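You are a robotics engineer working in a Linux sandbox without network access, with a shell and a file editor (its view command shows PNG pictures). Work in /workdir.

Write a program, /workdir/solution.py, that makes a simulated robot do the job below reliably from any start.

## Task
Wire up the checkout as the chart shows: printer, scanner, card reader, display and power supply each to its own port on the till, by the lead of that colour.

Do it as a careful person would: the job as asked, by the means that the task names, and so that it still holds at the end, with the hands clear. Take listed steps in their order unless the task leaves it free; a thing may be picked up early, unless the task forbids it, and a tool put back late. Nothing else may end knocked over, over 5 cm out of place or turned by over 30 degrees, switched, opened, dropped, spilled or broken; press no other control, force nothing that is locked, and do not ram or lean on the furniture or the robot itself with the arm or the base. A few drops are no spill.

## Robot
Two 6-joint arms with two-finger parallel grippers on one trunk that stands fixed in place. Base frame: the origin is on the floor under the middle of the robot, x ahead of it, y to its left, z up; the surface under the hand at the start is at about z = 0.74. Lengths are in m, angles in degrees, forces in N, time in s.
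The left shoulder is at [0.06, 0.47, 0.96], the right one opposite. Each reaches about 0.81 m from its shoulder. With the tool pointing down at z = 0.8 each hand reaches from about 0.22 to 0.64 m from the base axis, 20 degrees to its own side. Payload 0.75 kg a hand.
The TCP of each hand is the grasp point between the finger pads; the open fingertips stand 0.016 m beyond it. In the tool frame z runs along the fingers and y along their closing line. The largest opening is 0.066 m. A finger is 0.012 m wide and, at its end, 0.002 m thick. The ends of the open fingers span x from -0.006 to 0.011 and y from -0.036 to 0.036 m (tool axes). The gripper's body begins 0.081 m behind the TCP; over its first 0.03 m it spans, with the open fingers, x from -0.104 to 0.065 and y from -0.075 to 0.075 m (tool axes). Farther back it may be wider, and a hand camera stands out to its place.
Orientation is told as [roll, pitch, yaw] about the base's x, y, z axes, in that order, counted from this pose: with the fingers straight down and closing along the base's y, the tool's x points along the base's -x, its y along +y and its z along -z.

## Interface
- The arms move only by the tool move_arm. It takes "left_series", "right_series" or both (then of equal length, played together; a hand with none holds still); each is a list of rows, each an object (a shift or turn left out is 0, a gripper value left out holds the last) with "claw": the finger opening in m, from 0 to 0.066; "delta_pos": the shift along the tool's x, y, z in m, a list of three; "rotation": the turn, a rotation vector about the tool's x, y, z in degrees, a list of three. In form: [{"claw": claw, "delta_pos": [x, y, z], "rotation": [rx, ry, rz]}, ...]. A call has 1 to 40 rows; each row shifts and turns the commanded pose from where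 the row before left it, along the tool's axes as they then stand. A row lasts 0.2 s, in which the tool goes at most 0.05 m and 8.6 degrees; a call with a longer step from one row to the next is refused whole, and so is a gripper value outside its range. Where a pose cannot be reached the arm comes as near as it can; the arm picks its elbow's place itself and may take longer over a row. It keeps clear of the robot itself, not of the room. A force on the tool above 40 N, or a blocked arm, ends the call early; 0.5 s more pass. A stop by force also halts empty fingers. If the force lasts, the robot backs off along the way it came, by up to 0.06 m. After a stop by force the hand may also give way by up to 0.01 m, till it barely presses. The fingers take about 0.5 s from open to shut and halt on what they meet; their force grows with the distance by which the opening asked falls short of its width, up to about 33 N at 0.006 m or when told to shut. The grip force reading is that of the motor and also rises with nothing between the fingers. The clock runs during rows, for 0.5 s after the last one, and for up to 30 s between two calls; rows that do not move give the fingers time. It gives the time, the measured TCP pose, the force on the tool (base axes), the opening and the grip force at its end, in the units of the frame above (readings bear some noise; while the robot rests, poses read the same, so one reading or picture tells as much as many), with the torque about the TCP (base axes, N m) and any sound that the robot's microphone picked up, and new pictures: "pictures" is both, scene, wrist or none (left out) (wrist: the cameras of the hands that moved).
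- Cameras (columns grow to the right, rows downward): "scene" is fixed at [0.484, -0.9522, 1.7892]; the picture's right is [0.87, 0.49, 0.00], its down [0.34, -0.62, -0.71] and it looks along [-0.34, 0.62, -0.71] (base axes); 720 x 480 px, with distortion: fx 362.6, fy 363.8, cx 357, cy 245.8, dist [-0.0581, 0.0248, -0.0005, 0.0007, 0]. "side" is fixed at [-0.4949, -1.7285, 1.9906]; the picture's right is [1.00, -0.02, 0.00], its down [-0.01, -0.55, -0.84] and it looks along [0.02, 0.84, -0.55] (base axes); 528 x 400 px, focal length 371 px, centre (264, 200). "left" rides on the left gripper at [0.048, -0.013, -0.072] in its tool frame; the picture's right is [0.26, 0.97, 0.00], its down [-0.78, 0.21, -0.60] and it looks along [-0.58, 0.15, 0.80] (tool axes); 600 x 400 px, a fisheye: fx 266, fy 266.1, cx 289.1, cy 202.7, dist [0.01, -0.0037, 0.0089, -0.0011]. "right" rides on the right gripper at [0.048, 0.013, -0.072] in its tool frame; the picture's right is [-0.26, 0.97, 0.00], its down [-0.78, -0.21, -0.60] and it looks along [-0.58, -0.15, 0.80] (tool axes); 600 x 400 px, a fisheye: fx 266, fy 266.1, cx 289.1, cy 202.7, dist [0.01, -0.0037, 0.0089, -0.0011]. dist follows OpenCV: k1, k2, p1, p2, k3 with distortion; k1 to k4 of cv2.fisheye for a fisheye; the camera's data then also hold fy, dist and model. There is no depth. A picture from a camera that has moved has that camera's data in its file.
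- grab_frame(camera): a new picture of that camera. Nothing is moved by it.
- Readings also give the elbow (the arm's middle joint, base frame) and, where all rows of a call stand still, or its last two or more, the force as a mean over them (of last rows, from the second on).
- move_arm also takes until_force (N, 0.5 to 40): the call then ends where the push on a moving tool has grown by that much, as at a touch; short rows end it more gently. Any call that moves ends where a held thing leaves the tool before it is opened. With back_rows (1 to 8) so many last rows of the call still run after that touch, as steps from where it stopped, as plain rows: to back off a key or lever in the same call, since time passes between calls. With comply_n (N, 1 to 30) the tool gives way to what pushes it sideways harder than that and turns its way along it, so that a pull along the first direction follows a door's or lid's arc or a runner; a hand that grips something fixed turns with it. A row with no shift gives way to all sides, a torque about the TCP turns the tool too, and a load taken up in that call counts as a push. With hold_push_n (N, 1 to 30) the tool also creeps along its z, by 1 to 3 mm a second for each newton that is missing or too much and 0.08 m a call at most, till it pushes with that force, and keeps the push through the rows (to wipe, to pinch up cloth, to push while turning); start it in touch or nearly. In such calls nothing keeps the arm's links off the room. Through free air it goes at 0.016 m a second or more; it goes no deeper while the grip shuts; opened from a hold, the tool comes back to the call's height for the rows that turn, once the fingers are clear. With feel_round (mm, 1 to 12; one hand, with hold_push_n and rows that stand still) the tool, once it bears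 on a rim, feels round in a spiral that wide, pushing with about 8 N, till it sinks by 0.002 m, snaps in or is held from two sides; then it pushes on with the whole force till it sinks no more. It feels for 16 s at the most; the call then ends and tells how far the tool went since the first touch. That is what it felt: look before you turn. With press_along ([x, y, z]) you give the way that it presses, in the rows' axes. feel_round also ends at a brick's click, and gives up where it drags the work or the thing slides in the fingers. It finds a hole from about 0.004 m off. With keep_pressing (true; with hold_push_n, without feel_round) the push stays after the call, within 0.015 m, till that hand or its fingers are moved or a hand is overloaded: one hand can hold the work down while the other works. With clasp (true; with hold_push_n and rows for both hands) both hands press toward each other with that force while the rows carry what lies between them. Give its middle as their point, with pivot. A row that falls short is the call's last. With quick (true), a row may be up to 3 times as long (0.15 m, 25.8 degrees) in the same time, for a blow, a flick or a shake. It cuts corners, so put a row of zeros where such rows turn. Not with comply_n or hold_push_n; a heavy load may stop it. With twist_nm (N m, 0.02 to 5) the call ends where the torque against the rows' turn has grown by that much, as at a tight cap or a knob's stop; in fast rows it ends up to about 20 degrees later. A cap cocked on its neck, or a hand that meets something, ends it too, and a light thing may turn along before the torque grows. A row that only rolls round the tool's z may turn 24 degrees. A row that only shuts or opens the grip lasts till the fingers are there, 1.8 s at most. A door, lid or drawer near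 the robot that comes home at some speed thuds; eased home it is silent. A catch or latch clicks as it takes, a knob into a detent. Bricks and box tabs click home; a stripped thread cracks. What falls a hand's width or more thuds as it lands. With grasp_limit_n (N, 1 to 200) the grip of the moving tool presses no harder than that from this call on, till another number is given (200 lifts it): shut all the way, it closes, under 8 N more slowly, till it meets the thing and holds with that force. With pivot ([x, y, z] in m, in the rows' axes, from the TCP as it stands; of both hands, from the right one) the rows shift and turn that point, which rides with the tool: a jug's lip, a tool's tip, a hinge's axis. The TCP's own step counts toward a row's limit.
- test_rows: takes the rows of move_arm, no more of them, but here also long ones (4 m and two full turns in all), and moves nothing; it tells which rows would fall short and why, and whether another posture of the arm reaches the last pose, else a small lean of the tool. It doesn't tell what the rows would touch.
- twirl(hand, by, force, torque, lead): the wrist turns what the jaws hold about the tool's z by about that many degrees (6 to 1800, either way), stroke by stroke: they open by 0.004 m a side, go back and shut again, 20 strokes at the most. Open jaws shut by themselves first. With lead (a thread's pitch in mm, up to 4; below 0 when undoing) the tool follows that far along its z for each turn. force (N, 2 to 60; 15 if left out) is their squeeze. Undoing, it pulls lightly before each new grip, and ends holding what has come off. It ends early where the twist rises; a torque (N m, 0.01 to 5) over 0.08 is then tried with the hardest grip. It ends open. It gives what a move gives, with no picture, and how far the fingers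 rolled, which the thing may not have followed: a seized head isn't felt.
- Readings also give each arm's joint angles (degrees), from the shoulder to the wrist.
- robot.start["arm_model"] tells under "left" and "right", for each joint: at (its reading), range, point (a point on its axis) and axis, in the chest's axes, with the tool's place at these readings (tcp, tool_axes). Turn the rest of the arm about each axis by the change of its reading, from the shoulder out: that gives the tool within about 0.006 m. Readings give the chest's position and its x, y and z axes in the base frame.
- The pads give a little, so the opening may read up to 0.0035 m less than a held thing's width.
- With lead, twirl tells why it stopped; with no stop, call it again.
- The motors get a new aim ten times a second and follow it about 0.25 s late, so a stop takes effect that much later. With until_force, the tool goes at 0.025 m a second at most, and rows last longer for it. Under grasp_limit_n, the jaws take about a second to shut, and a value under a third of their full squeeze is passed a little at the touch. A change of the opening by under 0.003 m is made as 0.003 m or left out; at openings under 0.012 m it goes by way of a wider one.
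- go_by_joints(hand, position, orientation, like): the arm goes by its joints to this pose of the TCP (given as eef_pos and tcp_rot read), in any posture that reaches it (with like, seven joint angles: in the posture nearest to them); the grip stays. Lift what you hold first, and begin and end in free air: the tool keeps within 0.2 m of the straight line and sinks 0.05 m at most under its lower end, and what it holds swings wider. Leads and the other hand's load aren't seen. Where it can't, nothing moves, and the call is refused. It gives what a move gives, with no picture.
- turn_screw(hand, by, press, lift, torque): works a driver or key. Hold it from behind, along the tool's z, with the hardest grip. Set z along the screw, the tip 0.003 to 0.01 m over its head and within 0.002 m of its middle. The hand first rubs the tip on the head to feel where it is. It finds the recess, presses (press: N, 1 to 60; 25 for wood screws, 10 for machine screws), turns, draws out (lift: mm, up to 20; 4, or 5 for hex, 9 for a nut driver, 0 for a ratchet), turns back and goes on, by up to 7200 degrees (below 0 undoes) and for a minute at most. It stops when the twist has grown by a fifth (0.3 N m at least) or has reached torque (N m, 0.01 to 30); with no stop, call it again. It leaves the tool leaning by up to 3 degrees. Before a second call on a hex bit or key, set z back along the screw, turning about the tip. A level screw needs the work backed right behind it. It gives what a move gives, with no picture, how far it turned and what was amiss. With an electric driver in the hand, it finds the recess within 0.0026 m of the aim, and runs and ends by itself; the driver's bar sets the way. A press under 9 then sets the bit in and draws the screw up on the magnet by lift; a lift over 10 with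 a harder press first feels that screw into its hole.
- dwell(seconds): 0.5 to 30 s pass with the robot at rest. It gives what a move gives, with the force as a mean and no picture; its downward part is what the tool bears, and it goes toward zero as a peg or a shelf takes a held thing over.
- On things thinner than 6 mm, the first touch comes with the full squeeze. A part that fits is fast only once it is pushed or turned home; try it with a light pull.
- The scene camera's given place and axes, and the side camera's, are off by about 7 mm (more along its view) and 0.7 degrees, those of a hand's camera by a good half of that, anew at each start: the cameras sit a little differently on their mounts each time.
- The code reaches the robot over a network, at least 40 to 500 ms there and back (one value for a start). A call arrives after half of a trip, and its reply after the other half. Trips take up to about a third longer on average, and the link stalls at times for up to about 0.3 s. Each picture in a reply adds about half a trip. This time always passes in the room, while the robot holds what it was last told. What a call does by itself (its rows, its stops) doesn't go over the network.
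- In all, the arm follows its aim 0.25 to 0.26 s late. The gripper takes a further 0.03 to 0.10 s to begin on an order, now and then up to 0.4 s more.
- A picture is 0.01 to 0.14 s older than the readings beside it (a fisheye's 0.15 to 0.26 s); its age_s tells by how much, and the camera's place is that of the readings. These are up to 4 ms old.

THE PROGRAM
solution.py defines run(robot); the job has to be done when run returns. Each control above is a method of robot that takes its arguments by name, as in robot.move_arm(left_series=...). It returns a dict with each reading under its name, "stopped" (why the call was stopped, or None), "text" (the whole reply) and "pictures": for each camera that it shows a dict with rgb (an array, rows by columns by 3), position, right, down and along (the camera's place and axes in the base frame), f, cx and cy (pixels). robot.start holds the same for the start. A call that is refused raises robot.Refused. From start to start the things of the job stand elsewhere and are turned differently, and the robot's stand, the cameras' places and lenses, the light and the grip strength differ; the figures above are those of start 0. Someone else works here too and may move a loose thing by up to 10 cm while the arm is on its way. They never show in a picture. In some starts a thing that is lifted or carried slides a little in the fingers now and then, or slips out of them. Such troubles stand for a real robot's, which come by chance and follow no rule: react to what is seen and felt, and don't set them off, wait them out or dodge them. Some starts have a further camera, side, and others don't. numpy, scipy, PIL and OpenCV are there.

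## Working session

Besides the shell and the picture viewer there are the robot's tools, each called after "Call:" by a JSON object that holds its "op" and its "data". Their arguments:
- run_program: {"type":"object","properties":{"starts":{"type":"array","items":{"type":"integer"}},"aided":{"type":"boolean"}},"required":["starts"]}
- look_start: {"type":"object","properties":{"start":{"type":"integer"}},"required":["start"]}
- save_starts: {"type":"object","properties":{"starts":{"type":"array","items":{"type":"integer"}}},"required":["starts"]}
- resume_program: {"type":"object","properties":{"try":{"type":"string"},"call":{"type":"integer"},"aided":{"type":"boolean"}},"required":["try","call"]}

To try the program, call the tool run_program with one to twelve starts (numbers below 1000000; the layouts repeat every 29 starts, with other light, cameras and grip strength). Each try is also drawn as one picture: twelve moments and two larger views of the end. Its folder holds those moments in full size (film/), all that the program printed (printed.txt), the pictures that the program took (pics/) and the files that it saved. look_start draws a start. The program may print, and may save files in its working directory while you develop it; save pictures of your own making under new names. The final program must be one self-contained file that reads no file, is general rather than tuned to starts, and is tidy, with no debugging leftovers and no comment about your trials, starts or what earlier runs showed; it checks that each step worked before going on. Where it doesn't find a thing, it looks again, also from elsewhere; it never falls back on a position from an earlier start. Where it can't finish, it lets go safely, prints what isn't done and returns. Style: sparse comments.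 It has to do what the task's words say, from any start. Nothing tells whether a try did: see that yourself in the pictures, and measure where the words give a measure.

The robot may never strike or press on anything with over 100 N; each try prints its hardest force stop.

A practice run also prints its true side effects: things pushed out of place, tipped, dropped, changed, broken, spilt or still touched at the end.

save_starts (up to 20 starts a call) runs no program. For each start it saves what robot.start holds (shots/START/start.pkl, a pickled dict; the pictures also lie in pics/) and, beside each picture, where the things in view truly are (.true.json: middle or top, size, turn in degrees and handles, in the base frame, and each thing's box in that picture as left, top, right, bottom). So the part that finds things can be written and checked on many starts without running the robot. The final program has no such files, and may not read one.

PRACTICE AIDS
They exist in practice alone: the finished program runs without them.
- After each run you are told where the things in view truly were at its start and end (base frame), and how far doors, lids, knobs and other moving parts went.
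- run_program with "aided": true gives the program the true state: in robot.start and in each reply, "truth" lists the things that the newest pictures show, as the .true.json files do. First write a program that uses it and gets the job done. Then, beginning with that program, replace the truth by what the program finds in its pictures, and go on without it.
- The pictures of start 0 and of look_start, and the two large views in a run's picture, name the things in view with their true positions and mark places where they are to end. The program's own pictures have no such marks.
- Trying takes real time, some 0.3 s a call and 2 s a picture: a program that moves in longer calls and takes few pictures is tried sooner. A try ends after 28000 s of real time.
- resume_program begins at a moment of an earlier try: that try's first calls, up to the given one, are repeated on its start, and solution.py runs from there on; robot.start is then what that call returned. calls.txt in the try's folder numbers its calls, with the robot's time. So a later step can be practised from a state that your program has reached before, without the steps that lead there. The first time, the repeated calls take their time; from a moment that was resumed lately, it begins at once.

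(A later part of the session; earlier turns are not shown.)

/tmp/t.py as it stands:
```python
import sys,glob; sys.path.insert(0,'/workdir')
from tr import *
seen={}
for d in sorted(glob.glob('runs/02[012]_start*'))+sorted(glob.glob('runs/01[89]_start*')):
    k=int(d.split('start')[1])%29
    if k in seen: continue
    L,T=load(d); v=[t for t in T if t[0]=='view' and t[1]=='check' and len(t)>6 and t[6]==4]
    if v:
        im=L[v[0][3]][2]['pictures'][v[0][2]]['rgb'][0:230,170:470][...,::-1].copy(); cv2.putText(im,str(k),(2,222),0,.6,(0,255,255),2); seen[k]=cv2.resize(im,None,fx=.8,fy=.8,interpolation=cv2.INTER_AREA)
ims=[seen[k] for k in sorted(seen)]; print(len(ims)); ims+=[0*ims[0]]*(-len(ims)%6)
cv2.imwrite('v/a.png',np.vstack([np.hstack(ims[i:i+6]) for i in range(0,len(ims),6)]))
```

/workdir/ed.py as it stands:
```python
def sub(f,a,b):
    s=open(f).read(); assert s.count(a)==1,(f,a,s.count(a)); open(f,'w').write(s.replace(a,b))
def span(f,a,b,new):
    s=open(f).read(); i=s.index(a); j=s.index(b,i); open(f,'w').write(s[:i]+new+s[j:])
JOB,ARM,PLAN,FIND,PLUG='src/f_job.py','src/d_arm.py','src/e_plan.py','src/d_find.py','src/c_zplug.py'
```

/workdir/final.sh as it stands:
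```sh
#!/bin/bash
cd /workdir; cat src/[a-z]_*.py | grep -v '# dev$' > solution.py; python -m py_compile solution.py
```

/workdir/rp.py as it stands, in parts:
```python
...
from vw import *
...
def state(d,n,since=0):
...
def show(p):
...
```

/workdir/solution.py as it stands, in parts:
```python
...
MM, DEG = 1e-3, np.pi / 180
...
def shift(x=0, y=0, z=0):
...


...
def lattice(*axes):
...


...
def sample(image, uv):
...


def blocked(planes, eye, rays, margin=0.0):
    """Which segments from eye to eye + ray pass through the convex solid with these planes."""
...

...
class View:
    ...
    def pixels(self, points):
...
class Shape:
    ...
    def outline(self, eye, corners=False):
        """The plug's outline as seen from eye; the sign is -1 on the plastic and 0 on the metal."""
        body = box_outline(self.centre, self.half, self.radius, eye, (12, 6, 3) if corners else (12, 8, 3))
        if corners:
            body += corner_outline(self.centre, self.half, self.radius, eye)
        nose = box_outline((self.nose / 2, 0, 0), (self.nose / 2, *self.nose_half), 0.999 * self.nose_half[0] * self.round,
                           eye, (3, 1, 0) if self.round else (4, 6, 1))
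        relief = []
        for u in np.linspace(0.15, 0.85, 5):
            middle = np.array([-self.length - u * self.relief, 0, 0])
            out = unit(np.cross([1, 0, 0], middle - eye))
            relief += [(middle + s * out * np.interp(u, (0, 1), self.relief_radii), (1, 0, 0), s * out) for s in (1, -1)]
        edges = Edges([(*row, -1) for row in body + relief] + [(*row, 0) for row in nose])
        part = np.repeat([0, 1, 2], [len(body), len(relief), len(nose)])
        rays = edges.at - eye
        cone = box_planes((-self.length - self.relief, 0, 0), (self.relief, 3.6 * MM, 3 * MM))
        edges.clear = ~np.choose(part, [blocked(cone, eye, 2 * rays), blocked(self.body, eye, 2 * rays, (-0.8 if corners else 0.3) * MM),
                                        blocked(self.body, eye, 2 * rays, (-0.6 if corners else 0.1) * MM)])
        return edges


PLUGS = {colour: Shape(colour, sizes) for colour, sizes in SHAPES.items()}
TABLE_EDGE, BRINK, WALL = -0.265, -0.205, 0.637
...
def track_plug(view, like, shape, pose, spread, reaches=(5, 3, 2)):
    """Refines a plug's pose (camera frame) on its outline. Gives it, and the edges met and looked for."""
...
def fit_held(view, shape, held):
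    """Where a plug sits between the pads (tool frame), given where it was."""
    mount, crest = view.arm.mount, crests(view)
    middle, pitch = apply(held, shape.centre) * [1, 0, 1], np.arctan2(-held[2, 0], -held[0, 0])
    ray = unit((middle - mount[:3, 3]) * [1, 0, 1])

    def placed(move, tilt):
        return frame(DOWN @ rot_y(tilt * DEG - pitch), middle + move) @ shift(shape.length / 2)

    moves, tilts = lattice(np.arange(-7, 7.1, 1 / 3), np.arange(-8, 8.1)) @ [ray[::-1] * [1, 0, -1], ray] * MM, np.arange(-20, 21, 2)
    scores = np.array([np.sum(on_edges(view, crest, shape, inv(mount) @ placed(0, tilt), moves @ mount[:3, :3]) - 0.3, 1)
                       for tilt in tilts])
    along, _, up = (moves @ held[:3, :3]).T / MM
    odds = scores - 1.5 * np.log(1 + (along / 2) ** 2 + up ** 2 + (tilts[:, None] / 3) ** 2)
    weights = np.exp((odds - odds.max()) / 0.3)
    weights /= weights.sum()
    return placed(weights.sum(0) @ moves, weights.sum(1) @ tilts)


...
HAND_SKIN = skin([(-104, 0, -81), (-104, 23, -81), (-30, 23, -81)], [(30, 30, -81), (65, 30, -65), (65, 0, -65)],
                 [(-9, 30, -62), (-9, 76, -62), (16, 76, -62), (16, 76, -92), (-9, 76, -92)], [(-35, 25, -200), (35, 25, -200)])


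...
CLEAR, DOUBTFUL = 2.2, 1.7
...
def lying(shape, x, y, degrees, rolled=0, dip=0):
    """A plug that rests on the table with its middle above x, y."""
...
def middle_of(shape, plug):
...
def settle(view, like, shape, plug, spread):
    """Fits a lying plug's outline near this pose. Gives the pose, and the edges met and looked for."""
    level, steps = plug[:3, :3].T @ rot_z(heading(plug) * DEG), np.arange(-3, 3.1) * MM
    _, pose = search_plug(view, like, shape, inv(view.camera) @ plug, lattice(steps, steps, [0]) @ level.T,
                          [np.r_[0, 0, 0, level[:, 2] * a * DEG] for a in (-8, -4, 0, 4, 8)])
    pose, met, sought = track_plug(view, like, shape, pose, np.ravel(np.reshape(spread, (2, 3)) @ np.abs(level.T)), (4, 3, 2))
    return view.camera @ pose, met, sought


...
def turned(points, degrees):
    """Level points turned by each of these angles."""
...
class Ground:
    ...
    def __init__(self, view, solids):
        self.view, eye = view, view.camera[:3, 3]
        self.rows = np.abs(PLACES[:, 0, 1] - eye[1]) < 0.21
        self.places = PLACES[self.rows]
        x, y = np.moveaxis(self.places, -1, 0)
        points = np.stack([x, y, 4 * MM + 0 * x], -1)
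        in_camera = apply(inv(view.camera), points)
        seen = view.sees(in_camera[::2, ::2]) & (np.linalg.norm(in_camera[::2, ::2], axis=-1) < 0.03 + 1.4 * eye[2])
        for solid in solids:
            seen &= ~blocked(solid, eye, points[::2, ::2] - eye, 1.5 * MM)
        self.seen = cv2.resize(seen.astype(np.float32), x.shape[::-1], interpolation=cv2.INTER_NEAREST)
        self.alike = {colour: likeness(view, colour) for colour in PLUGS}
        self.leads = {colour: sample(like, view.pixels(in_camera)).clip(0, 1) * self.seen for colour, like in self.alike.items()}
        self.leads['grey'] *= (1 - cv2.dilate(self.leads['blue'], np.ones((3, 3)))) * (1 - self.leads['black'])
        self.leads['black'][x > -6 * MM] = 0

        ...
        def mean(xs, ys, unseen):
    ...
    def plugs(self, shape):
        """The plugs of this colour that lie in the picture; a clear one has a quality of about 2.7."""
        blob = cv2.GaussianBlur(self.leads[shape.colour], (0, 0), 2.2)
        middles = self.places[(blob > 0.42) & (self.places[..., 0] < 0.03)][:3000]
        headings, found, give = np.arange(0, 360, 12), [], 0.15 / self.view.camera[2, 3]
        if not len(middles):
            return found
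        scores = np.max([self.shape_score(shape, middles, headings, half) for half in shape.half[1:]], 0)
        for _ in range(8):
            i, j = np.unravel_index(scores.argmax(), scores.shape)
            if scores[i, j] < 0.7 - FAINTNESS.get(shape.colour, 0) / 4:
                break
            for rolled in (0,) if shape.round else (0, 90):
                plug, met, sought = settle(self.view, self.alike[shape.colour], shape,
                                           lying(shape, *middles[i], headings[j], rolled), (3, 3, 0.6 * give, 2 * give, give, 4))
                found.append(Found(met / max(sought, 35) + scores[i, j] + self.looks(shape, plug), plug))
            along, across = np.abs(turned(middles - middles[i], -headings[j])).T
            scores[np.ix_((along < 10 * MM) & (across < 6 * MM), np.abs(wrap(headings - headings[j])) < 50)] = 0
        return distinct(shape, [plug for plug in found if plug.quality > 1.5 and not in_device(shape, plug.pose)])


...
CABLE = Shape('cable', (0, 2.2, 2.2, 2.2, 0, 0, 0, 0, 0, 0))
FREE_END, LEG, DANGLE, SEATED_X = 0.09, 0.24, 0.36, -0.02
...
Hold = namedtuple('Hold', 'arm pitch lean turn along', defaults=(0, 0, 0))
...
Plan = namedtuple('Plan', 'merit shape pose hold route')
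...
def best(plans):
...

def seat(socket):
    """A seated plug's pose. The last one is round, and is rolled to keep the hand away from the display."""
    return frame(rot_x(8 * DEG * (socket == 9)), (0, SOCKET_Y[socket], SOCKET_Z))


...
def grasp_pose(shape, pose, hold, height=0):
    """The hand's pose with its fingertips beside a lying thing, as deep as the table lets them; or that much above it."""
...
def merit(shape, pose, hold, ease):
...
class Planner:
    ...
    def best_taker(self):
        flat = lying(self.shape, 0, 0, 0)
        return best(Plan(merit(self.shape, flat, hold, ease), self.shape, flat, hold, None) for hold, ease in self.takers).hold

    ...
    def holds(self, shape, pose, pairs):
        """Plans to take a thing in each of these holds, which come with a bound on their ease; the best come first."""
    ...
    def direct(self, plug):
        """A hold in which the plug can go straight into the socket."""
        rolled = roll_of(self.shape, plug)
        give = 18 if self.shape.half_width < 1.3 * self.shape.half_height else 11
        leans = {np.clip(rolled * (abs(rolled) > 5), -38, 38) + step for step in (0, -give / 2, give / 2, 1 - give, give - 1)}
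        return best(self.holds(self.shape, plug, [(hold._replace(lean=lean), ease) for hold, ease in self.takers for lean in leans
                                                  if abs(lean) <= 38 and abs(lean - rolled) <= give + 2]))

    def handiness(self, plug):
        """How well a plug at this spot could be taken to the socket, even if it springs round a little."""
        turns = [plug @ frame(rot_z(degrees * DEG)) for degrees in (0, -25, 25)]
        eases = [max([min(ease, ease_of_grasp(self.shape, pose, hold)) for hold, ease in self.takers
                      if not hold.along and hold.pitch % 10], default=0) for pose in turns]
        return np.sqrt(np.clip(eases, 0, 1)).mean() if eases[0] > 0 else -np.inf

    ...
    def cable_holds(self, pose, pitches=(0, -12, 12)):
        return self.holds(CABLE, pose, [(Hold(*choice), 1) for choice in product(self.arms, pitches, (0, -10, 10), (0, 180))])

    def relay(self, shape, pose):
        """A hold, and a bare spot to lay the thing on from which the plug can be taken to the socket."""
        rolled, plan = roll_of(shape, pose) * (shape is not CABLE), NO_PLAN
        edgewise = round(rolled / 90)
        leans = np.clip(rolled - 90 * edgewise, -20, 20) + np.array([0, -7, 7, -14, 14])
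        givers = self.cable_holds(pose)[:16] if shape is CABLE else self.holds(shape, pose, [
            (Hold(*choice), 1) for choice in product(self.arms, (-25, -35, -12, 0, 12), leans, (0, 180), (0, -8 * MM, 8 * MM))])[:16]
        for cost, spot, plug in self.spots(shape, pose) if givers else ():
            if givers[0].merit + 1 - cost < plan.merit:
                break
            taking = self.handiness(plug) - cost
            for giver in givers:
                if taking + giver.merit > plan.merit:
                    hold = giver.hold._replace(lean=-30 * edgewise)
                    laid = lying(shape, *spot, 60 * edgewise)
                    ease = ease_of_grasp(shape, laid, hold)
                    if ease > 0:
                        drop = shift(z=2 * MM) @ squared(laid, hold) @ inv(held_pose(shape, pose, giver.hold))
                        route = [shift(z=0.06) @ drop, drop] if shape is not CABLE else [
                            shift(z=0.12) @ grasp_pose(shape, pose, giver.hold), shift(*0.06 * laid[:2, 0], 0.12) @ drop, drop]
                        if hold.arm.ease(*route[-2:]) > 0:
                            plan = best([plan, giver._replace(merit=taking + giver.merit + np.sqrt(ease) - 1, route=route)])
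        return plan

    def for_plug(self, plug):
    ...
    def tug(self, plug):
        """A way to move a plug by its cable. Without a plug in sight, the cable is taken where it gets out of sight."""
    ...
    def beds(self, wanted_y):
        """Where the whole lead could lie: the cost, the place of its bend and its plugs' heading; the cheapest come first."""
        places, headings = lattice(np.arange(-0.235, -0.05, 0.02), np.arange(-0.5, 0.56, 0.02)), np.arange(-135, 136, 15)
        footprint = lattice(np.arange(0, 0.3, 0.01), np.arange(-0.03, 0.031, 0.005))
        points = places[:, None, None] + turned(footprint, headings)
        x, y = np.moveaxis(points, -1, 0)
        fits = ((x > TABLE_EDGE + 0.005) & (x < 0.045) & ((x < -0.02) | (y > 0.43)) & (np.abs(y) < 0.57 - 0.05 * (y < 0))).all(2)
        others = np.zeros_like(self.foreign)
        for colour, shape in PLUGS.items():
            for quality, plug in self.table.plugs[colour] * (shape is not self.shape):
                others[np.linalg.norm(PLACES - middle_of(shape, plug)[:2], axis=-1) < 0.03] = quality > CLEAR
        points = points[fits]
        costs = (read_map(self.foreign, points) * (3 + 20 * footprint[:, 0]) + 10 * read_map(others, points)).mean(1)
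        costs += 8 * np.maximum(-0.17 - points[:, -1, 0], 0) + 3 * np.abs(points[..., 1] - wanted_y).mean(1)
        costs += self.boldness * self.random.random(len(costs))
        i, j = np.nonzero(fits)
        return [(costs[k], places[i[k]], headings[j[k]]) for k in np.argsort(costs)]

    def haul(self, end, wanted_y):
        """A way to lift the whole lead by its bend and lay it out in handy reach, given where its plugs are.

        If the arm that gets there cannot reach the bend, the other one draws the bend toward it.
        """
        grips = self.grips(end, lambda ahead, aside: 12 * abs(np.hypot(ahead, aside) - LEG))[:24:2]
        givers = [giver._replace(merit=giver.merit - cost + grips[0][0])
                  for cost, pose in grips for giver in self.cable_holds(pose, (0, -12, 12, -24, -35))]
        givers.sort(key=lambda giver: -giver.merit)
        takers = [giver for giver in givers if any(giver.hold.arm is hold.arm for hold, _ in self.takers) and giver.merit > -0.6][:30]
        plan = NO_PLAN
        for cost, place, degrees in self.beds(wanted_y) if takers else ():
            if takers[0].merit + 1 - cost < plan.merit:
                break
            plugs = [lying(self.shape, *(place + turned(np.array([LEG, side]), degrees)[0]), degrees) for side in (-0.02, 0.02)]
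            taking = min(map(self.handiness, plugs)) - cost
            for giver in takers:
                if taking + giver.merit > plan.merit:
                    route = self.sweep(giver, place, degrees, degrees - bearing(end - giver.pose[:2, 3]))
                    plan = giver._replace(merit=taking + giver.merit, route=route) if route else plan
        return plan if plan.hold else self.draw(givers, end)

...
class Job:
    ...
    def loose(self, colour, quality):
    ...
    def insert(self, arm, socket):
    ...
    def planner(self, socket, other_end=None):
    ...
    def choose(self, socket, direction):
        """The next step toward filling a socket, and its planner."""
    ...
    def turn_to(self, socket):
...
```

View /workdir/v/a.png

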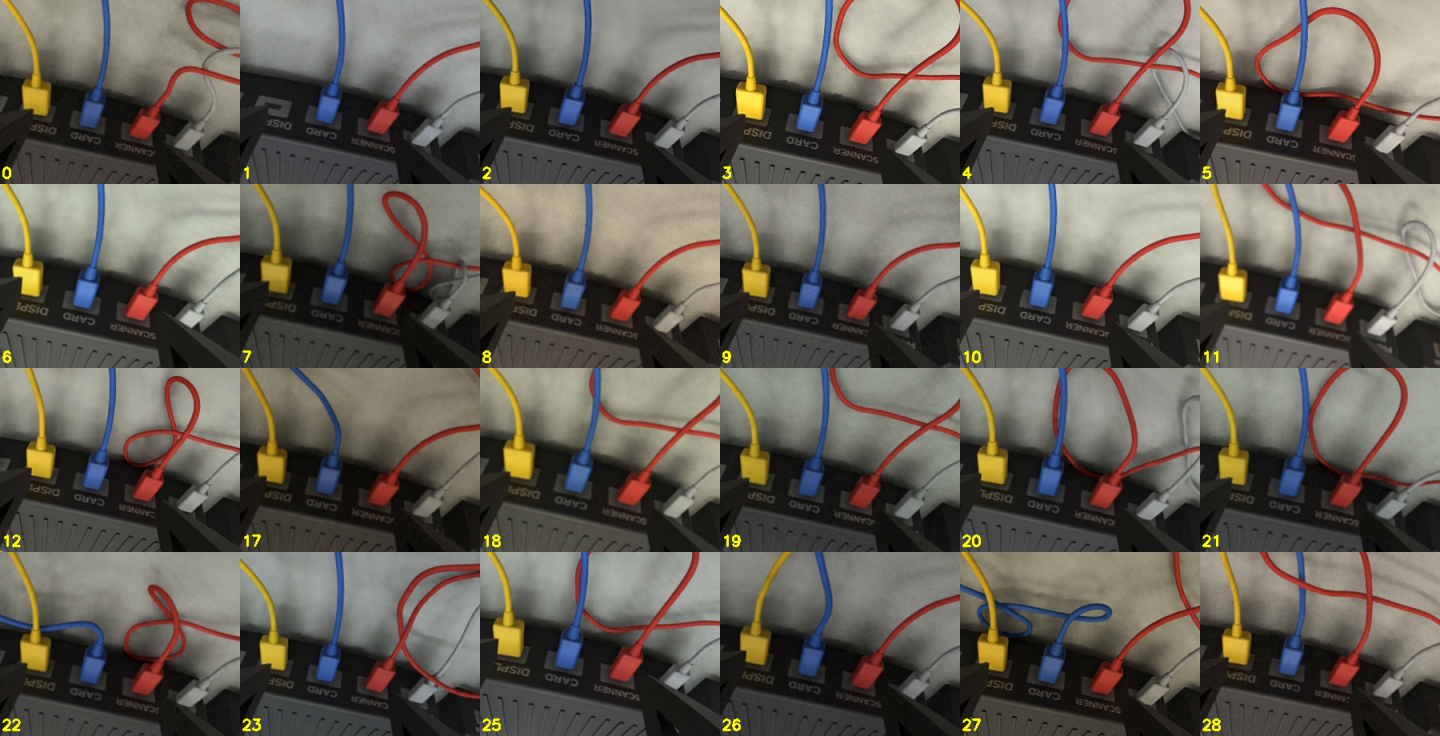

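```bash
cd /workdir && sed -i "s/\['rgb'\]\[0:230,170:470\]/['rgb'][::-1,::-1][0:150,150:450]/; s/(2,222)/(2,145)/" /tmp/t.py && python /tmp/t.py; cat > e_.py <<'EOF'
from ed import *
span(PLUG,"        edges.clear = ~np.choose(part,","        return edges\n\n\nPLUGS",'''        margins = (-0.8 * MM, -0.6 * MM) if corners else (0.3 * MM, 0.1 * MM)
        hidden = [blocked(cone, eye, 2 * rays)] + [blocked(self.body, eye, 2 * rays, margin) for margin in margins]
        edges.clear = ~np.choose(part, hidden)
''')
s=open(PLUG).read().replace("        margins = (-0.8","        gaps = (-0.8").replace("2 * rays, margin) for margin in margins]","2 * rays, gap) for gap in gaps]"); open(PLUG,'w').write(s)
sub(PLUG,"    moves, tilts = lattice(np.arange(-7, 7.1, 1 / 3), np.arange(-8, 8.1)) @ [ray[::-1] * [1, 0, -1], ray] * MM, np.arange(-20, 21, 2)\n",
"    moves = lattice(np.arange(-7, 7.1, 1 / 3), np.arange(-8, 8.1)) @ [ray[::-1] * [1, 0, -1], ray] * MM\n    tilts = np.arange(-20, 21, 2)\n")
sub(ARM,"(-9, 76, -92)], [(-35, 25, -200)","(-9, 76, -92)],\n                 [(-35, 25, -200)")
sub(FIND,"    pose, met, sought = track_plug(view, like, shape, pose, np.ravel(np.reshape(spread, (2, 3)) @ np.abs(level.T)), (4, 3, 2))",
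"    spread = np.ravel(np.reshape(spread, (2, 3)) @ np.abs(level.T))\n    pose, met, sought = track_plug(view, like, shape, pose, spread, (4, 3, 2))")
sub(FIND,"        self.leads = {colour: sample(like, view.pixels(in_camera)).clip(0, 1) * self.seen for colour, like in self.alike.items()}",
"        uv = view.pixels(in_camera)\n        self.leads = {colour: sample(like, uv).clip(0, 1) * self.seen for colour, like in self.alike.items()}")
sub(FIND,'''                plug, met, sought = settle(self.view, self.alike[shape.colour], shape,
                                           lying(shape, *middles[i], headings[j], rolled), (3, 3, 0.6 * give, 2 * give, give, 4))
''','''                guess, spread = lying(shape, *middles[i], headings[j], rolled), (3, 3, 0.6 * give, 2 * give, give, 4)
                plug, met, sought = settle(self.view, self.alike[shape.colour], shape, guess, spread)
''')
sub(PLAN,"        return best(Plan(merit(self.shape, flat, hold, ease), self.shape, flat, hold, None) for hold, ease in self.takers).hold",
"        return max(self.takers, key=lambda taker: merit(self.shape, flat, *taker), default=[None])[0]")
span(PLAN,"        leans = {np.clip(rolled * (abs(rolled) > 5)","    def handiness(",'''        leans = np.clip(rolled * (abs(rolled) > 5), -38, 38) + np.array([0, -give / 2, give / 2, 1 - give, give - 1])
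        pairs = [(hold._replace(lean=lean), ease) for hold, ease in self.takers for lean in leans
                 if abs(lean) <= 38 and abs(lean - rolled) <= give + 2]
        return best(self.holds(self.shape, plug, pairs))

''')
sub(PLAN,"        return self.holds(CABLE, pose, [(Hold(*choice), 1) for choice in product(self.arms, pitches, (0, -10, 10), (0, 180))])",
"        return self.holds(CABLE, pose, every_hold(self.arms, pitches, (0, -10, 10), (0, 180)))")
sub(PLAN,'''        givers = self.cable_holds(pose)[:16] if shape is CABLE else self.holds(shape, pose, [
            (Hold(*choice), 1) for choice in product(self.arms, (-25, -35, -12, 0, 12), leans, (0, 180), (0, -8 * MM, 8 * MM))])[:16]
''','''        choices = every_hold(self.arms, (-25, -35, -12, 0, 12), leans, (0, 180), (0, -8 * MM, 8 * MM))
        givers = (self.cable_holds(pose) if shape is CABLE else self.holds(shape, pose, choices))[:16]
''')
sub(PLAN,"def seat(socket):",'''def every_hold(*choices):
    return [(Hold(*choice), 1) for choice in product(*choices)]


def seat(socket):''')
sub(PLAN,'''                        route = [shift(z=0.06) @ drop, drop] if shape is not CABLE else [
                            shift(z=0.12) @ grasp_pose(shape, pose, giver.hold), shift(*0.06 * laid[:2, 0], 0.12) @ drop, drop]
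''','''                        route = [shift(z=0.06) @ drop, drop]
                        if shape is CABLE:
                            route = [shift(z=0.12) @ grasp_pose(shape, pose, giver.hold),
                                     shift(*0.06 * laid[:2, 0], 0.12) @ drop, drop]
''')
sub(PLAN,"Where the whole lead could lie: the cost, the place of its bend and its plugs' heading; the cheapest come first.","Where the whole lead could lie: the cost, its bend's place and its plugs' heading; the cheapest come first.")
sub(PLAN,"        fits = ((x > TABLE_EDGE + 0.005) & (x < 0.045) & ((x < -0.02) | (y > 0.43)) & (np.abs(y) < 0.57 - 0.05 * (y < 0))).all(2)",
"        fits = ((x > TABLE_EDGE + 0.005) & (x < np.where(y > 0.43, 0.045, -0.02)) & (y > -0.52) & (y < 0.57)).all(2)")
sub(PLAN,"        takers = [giver for giver in givers if any(giver.hold.arm is hold.arm for hold, _ in self.takers) and giver.merit > -0.6][:30]",
"        arms = {hold.arm for hold, _ in self.takers}\n        takers = [giver for giver in givers if giver.hold.arm in arms and giver.merit > -0.6][:30]")
sub(PLAN,"            plugs = [lying(self.shape, *(place + turned(np.array([LEG, side]), degrees)[0]), degrees) for side in (-0.02, 0.02)]\n",
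"            ends = place + turned(lattice([LEG], [-0.02, 0.02]), degrees)\n            plugs = [lying(self.shape, *at, degrees) for at in ends]\n")
EOF
python e_.py; rm e_.py; ./build.sh; ./final.sh; python lint.py; awk '{if(length>m)m=length}END{print m}' solution.py; cat > /tmp/t2.py <<'EOF'
import sys; sys.path.insert(0,'/workdir')
from rp import *
print(turned(lattice([LEG], [-0.02, 0.02]), 30), turned(np.array([LEG,-0.02]),30)[0])
job=state('runs/022_start150',57); job.turn_to(0)
plugs=job.loose('grey',CLEAR)[0]; end=np.mean([middle_of(PLUGS['grey'],p)[:2] for p in plugs],0)
p=job.planner(0); show(p.haul(end,0.5)); show(p.tug(plugs[0])); show(p.relay(p.shape,plugs[0])); print(p.best_taker()[1:])
job.turn_to(6); p=job.planner(6); show(p.for_plug(job.loose('black',CLEAR)[0][0]))
EOF
python /tmp/t2.py; python tr.py v runs/022_start150:50:100 | cut -c1-200
```

```text
24
unused def run
unused attrs set()
125
[[0. 0.]
 [0. 0.]] [0. 0.]
(np.float64(0.32), 'left', (-35, -10, 0, 0), 'cable', '(-50,-86,-20)', [(array([-137.,  -68.,  360.]), array([-35., -20., -10.])), (array([-130.,  524.,  360.]), array([-18., 129.,   0.])), (array([-11., 524., 330.]), array([-18., 129.,   0.])), (array([-195.,  340.,   30.]), array([-18., 129.,   0.]))])
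(np.float64(1.53), 'right', (0, 0, 0, 0), 'cable', '(-76,-264,-102)', [(array([ -77., -268.,  134.]), array([   0., -102.,    0.])), (array([-148.,  -26.,  136.]), array([  0., -60.,   0.])), (array([-178.,   26.,   16.]), array([  0., -60.,   0.]))])
(np.float64(1.44), 'right', (-12, np.float64(0.3806622950815637), 0, 0), 'grey', '(-92,-337,-104)', [(array([-120.,  -31.,   81.]), array([-12., -60.,   0.])), (array([-120.,  -31.,   21.]), array([-12., -60.,   0.]))])
(-15, 0, 0, 0.0)
(np.float64(0.48), 'right', (-30, np.float64(-9.0), 0, 0.0), 'black', '(-80,90,110)', None)

===== runs/022_start150 [494.6  -7.4 737. ] [6] 
#58 haul0 l-35,-10 0.3 (-50,-86,-20)->[-195.  340.]129 o-2.2 
#97 6 r-30,-9 0.5 (-80,89,110) 
```

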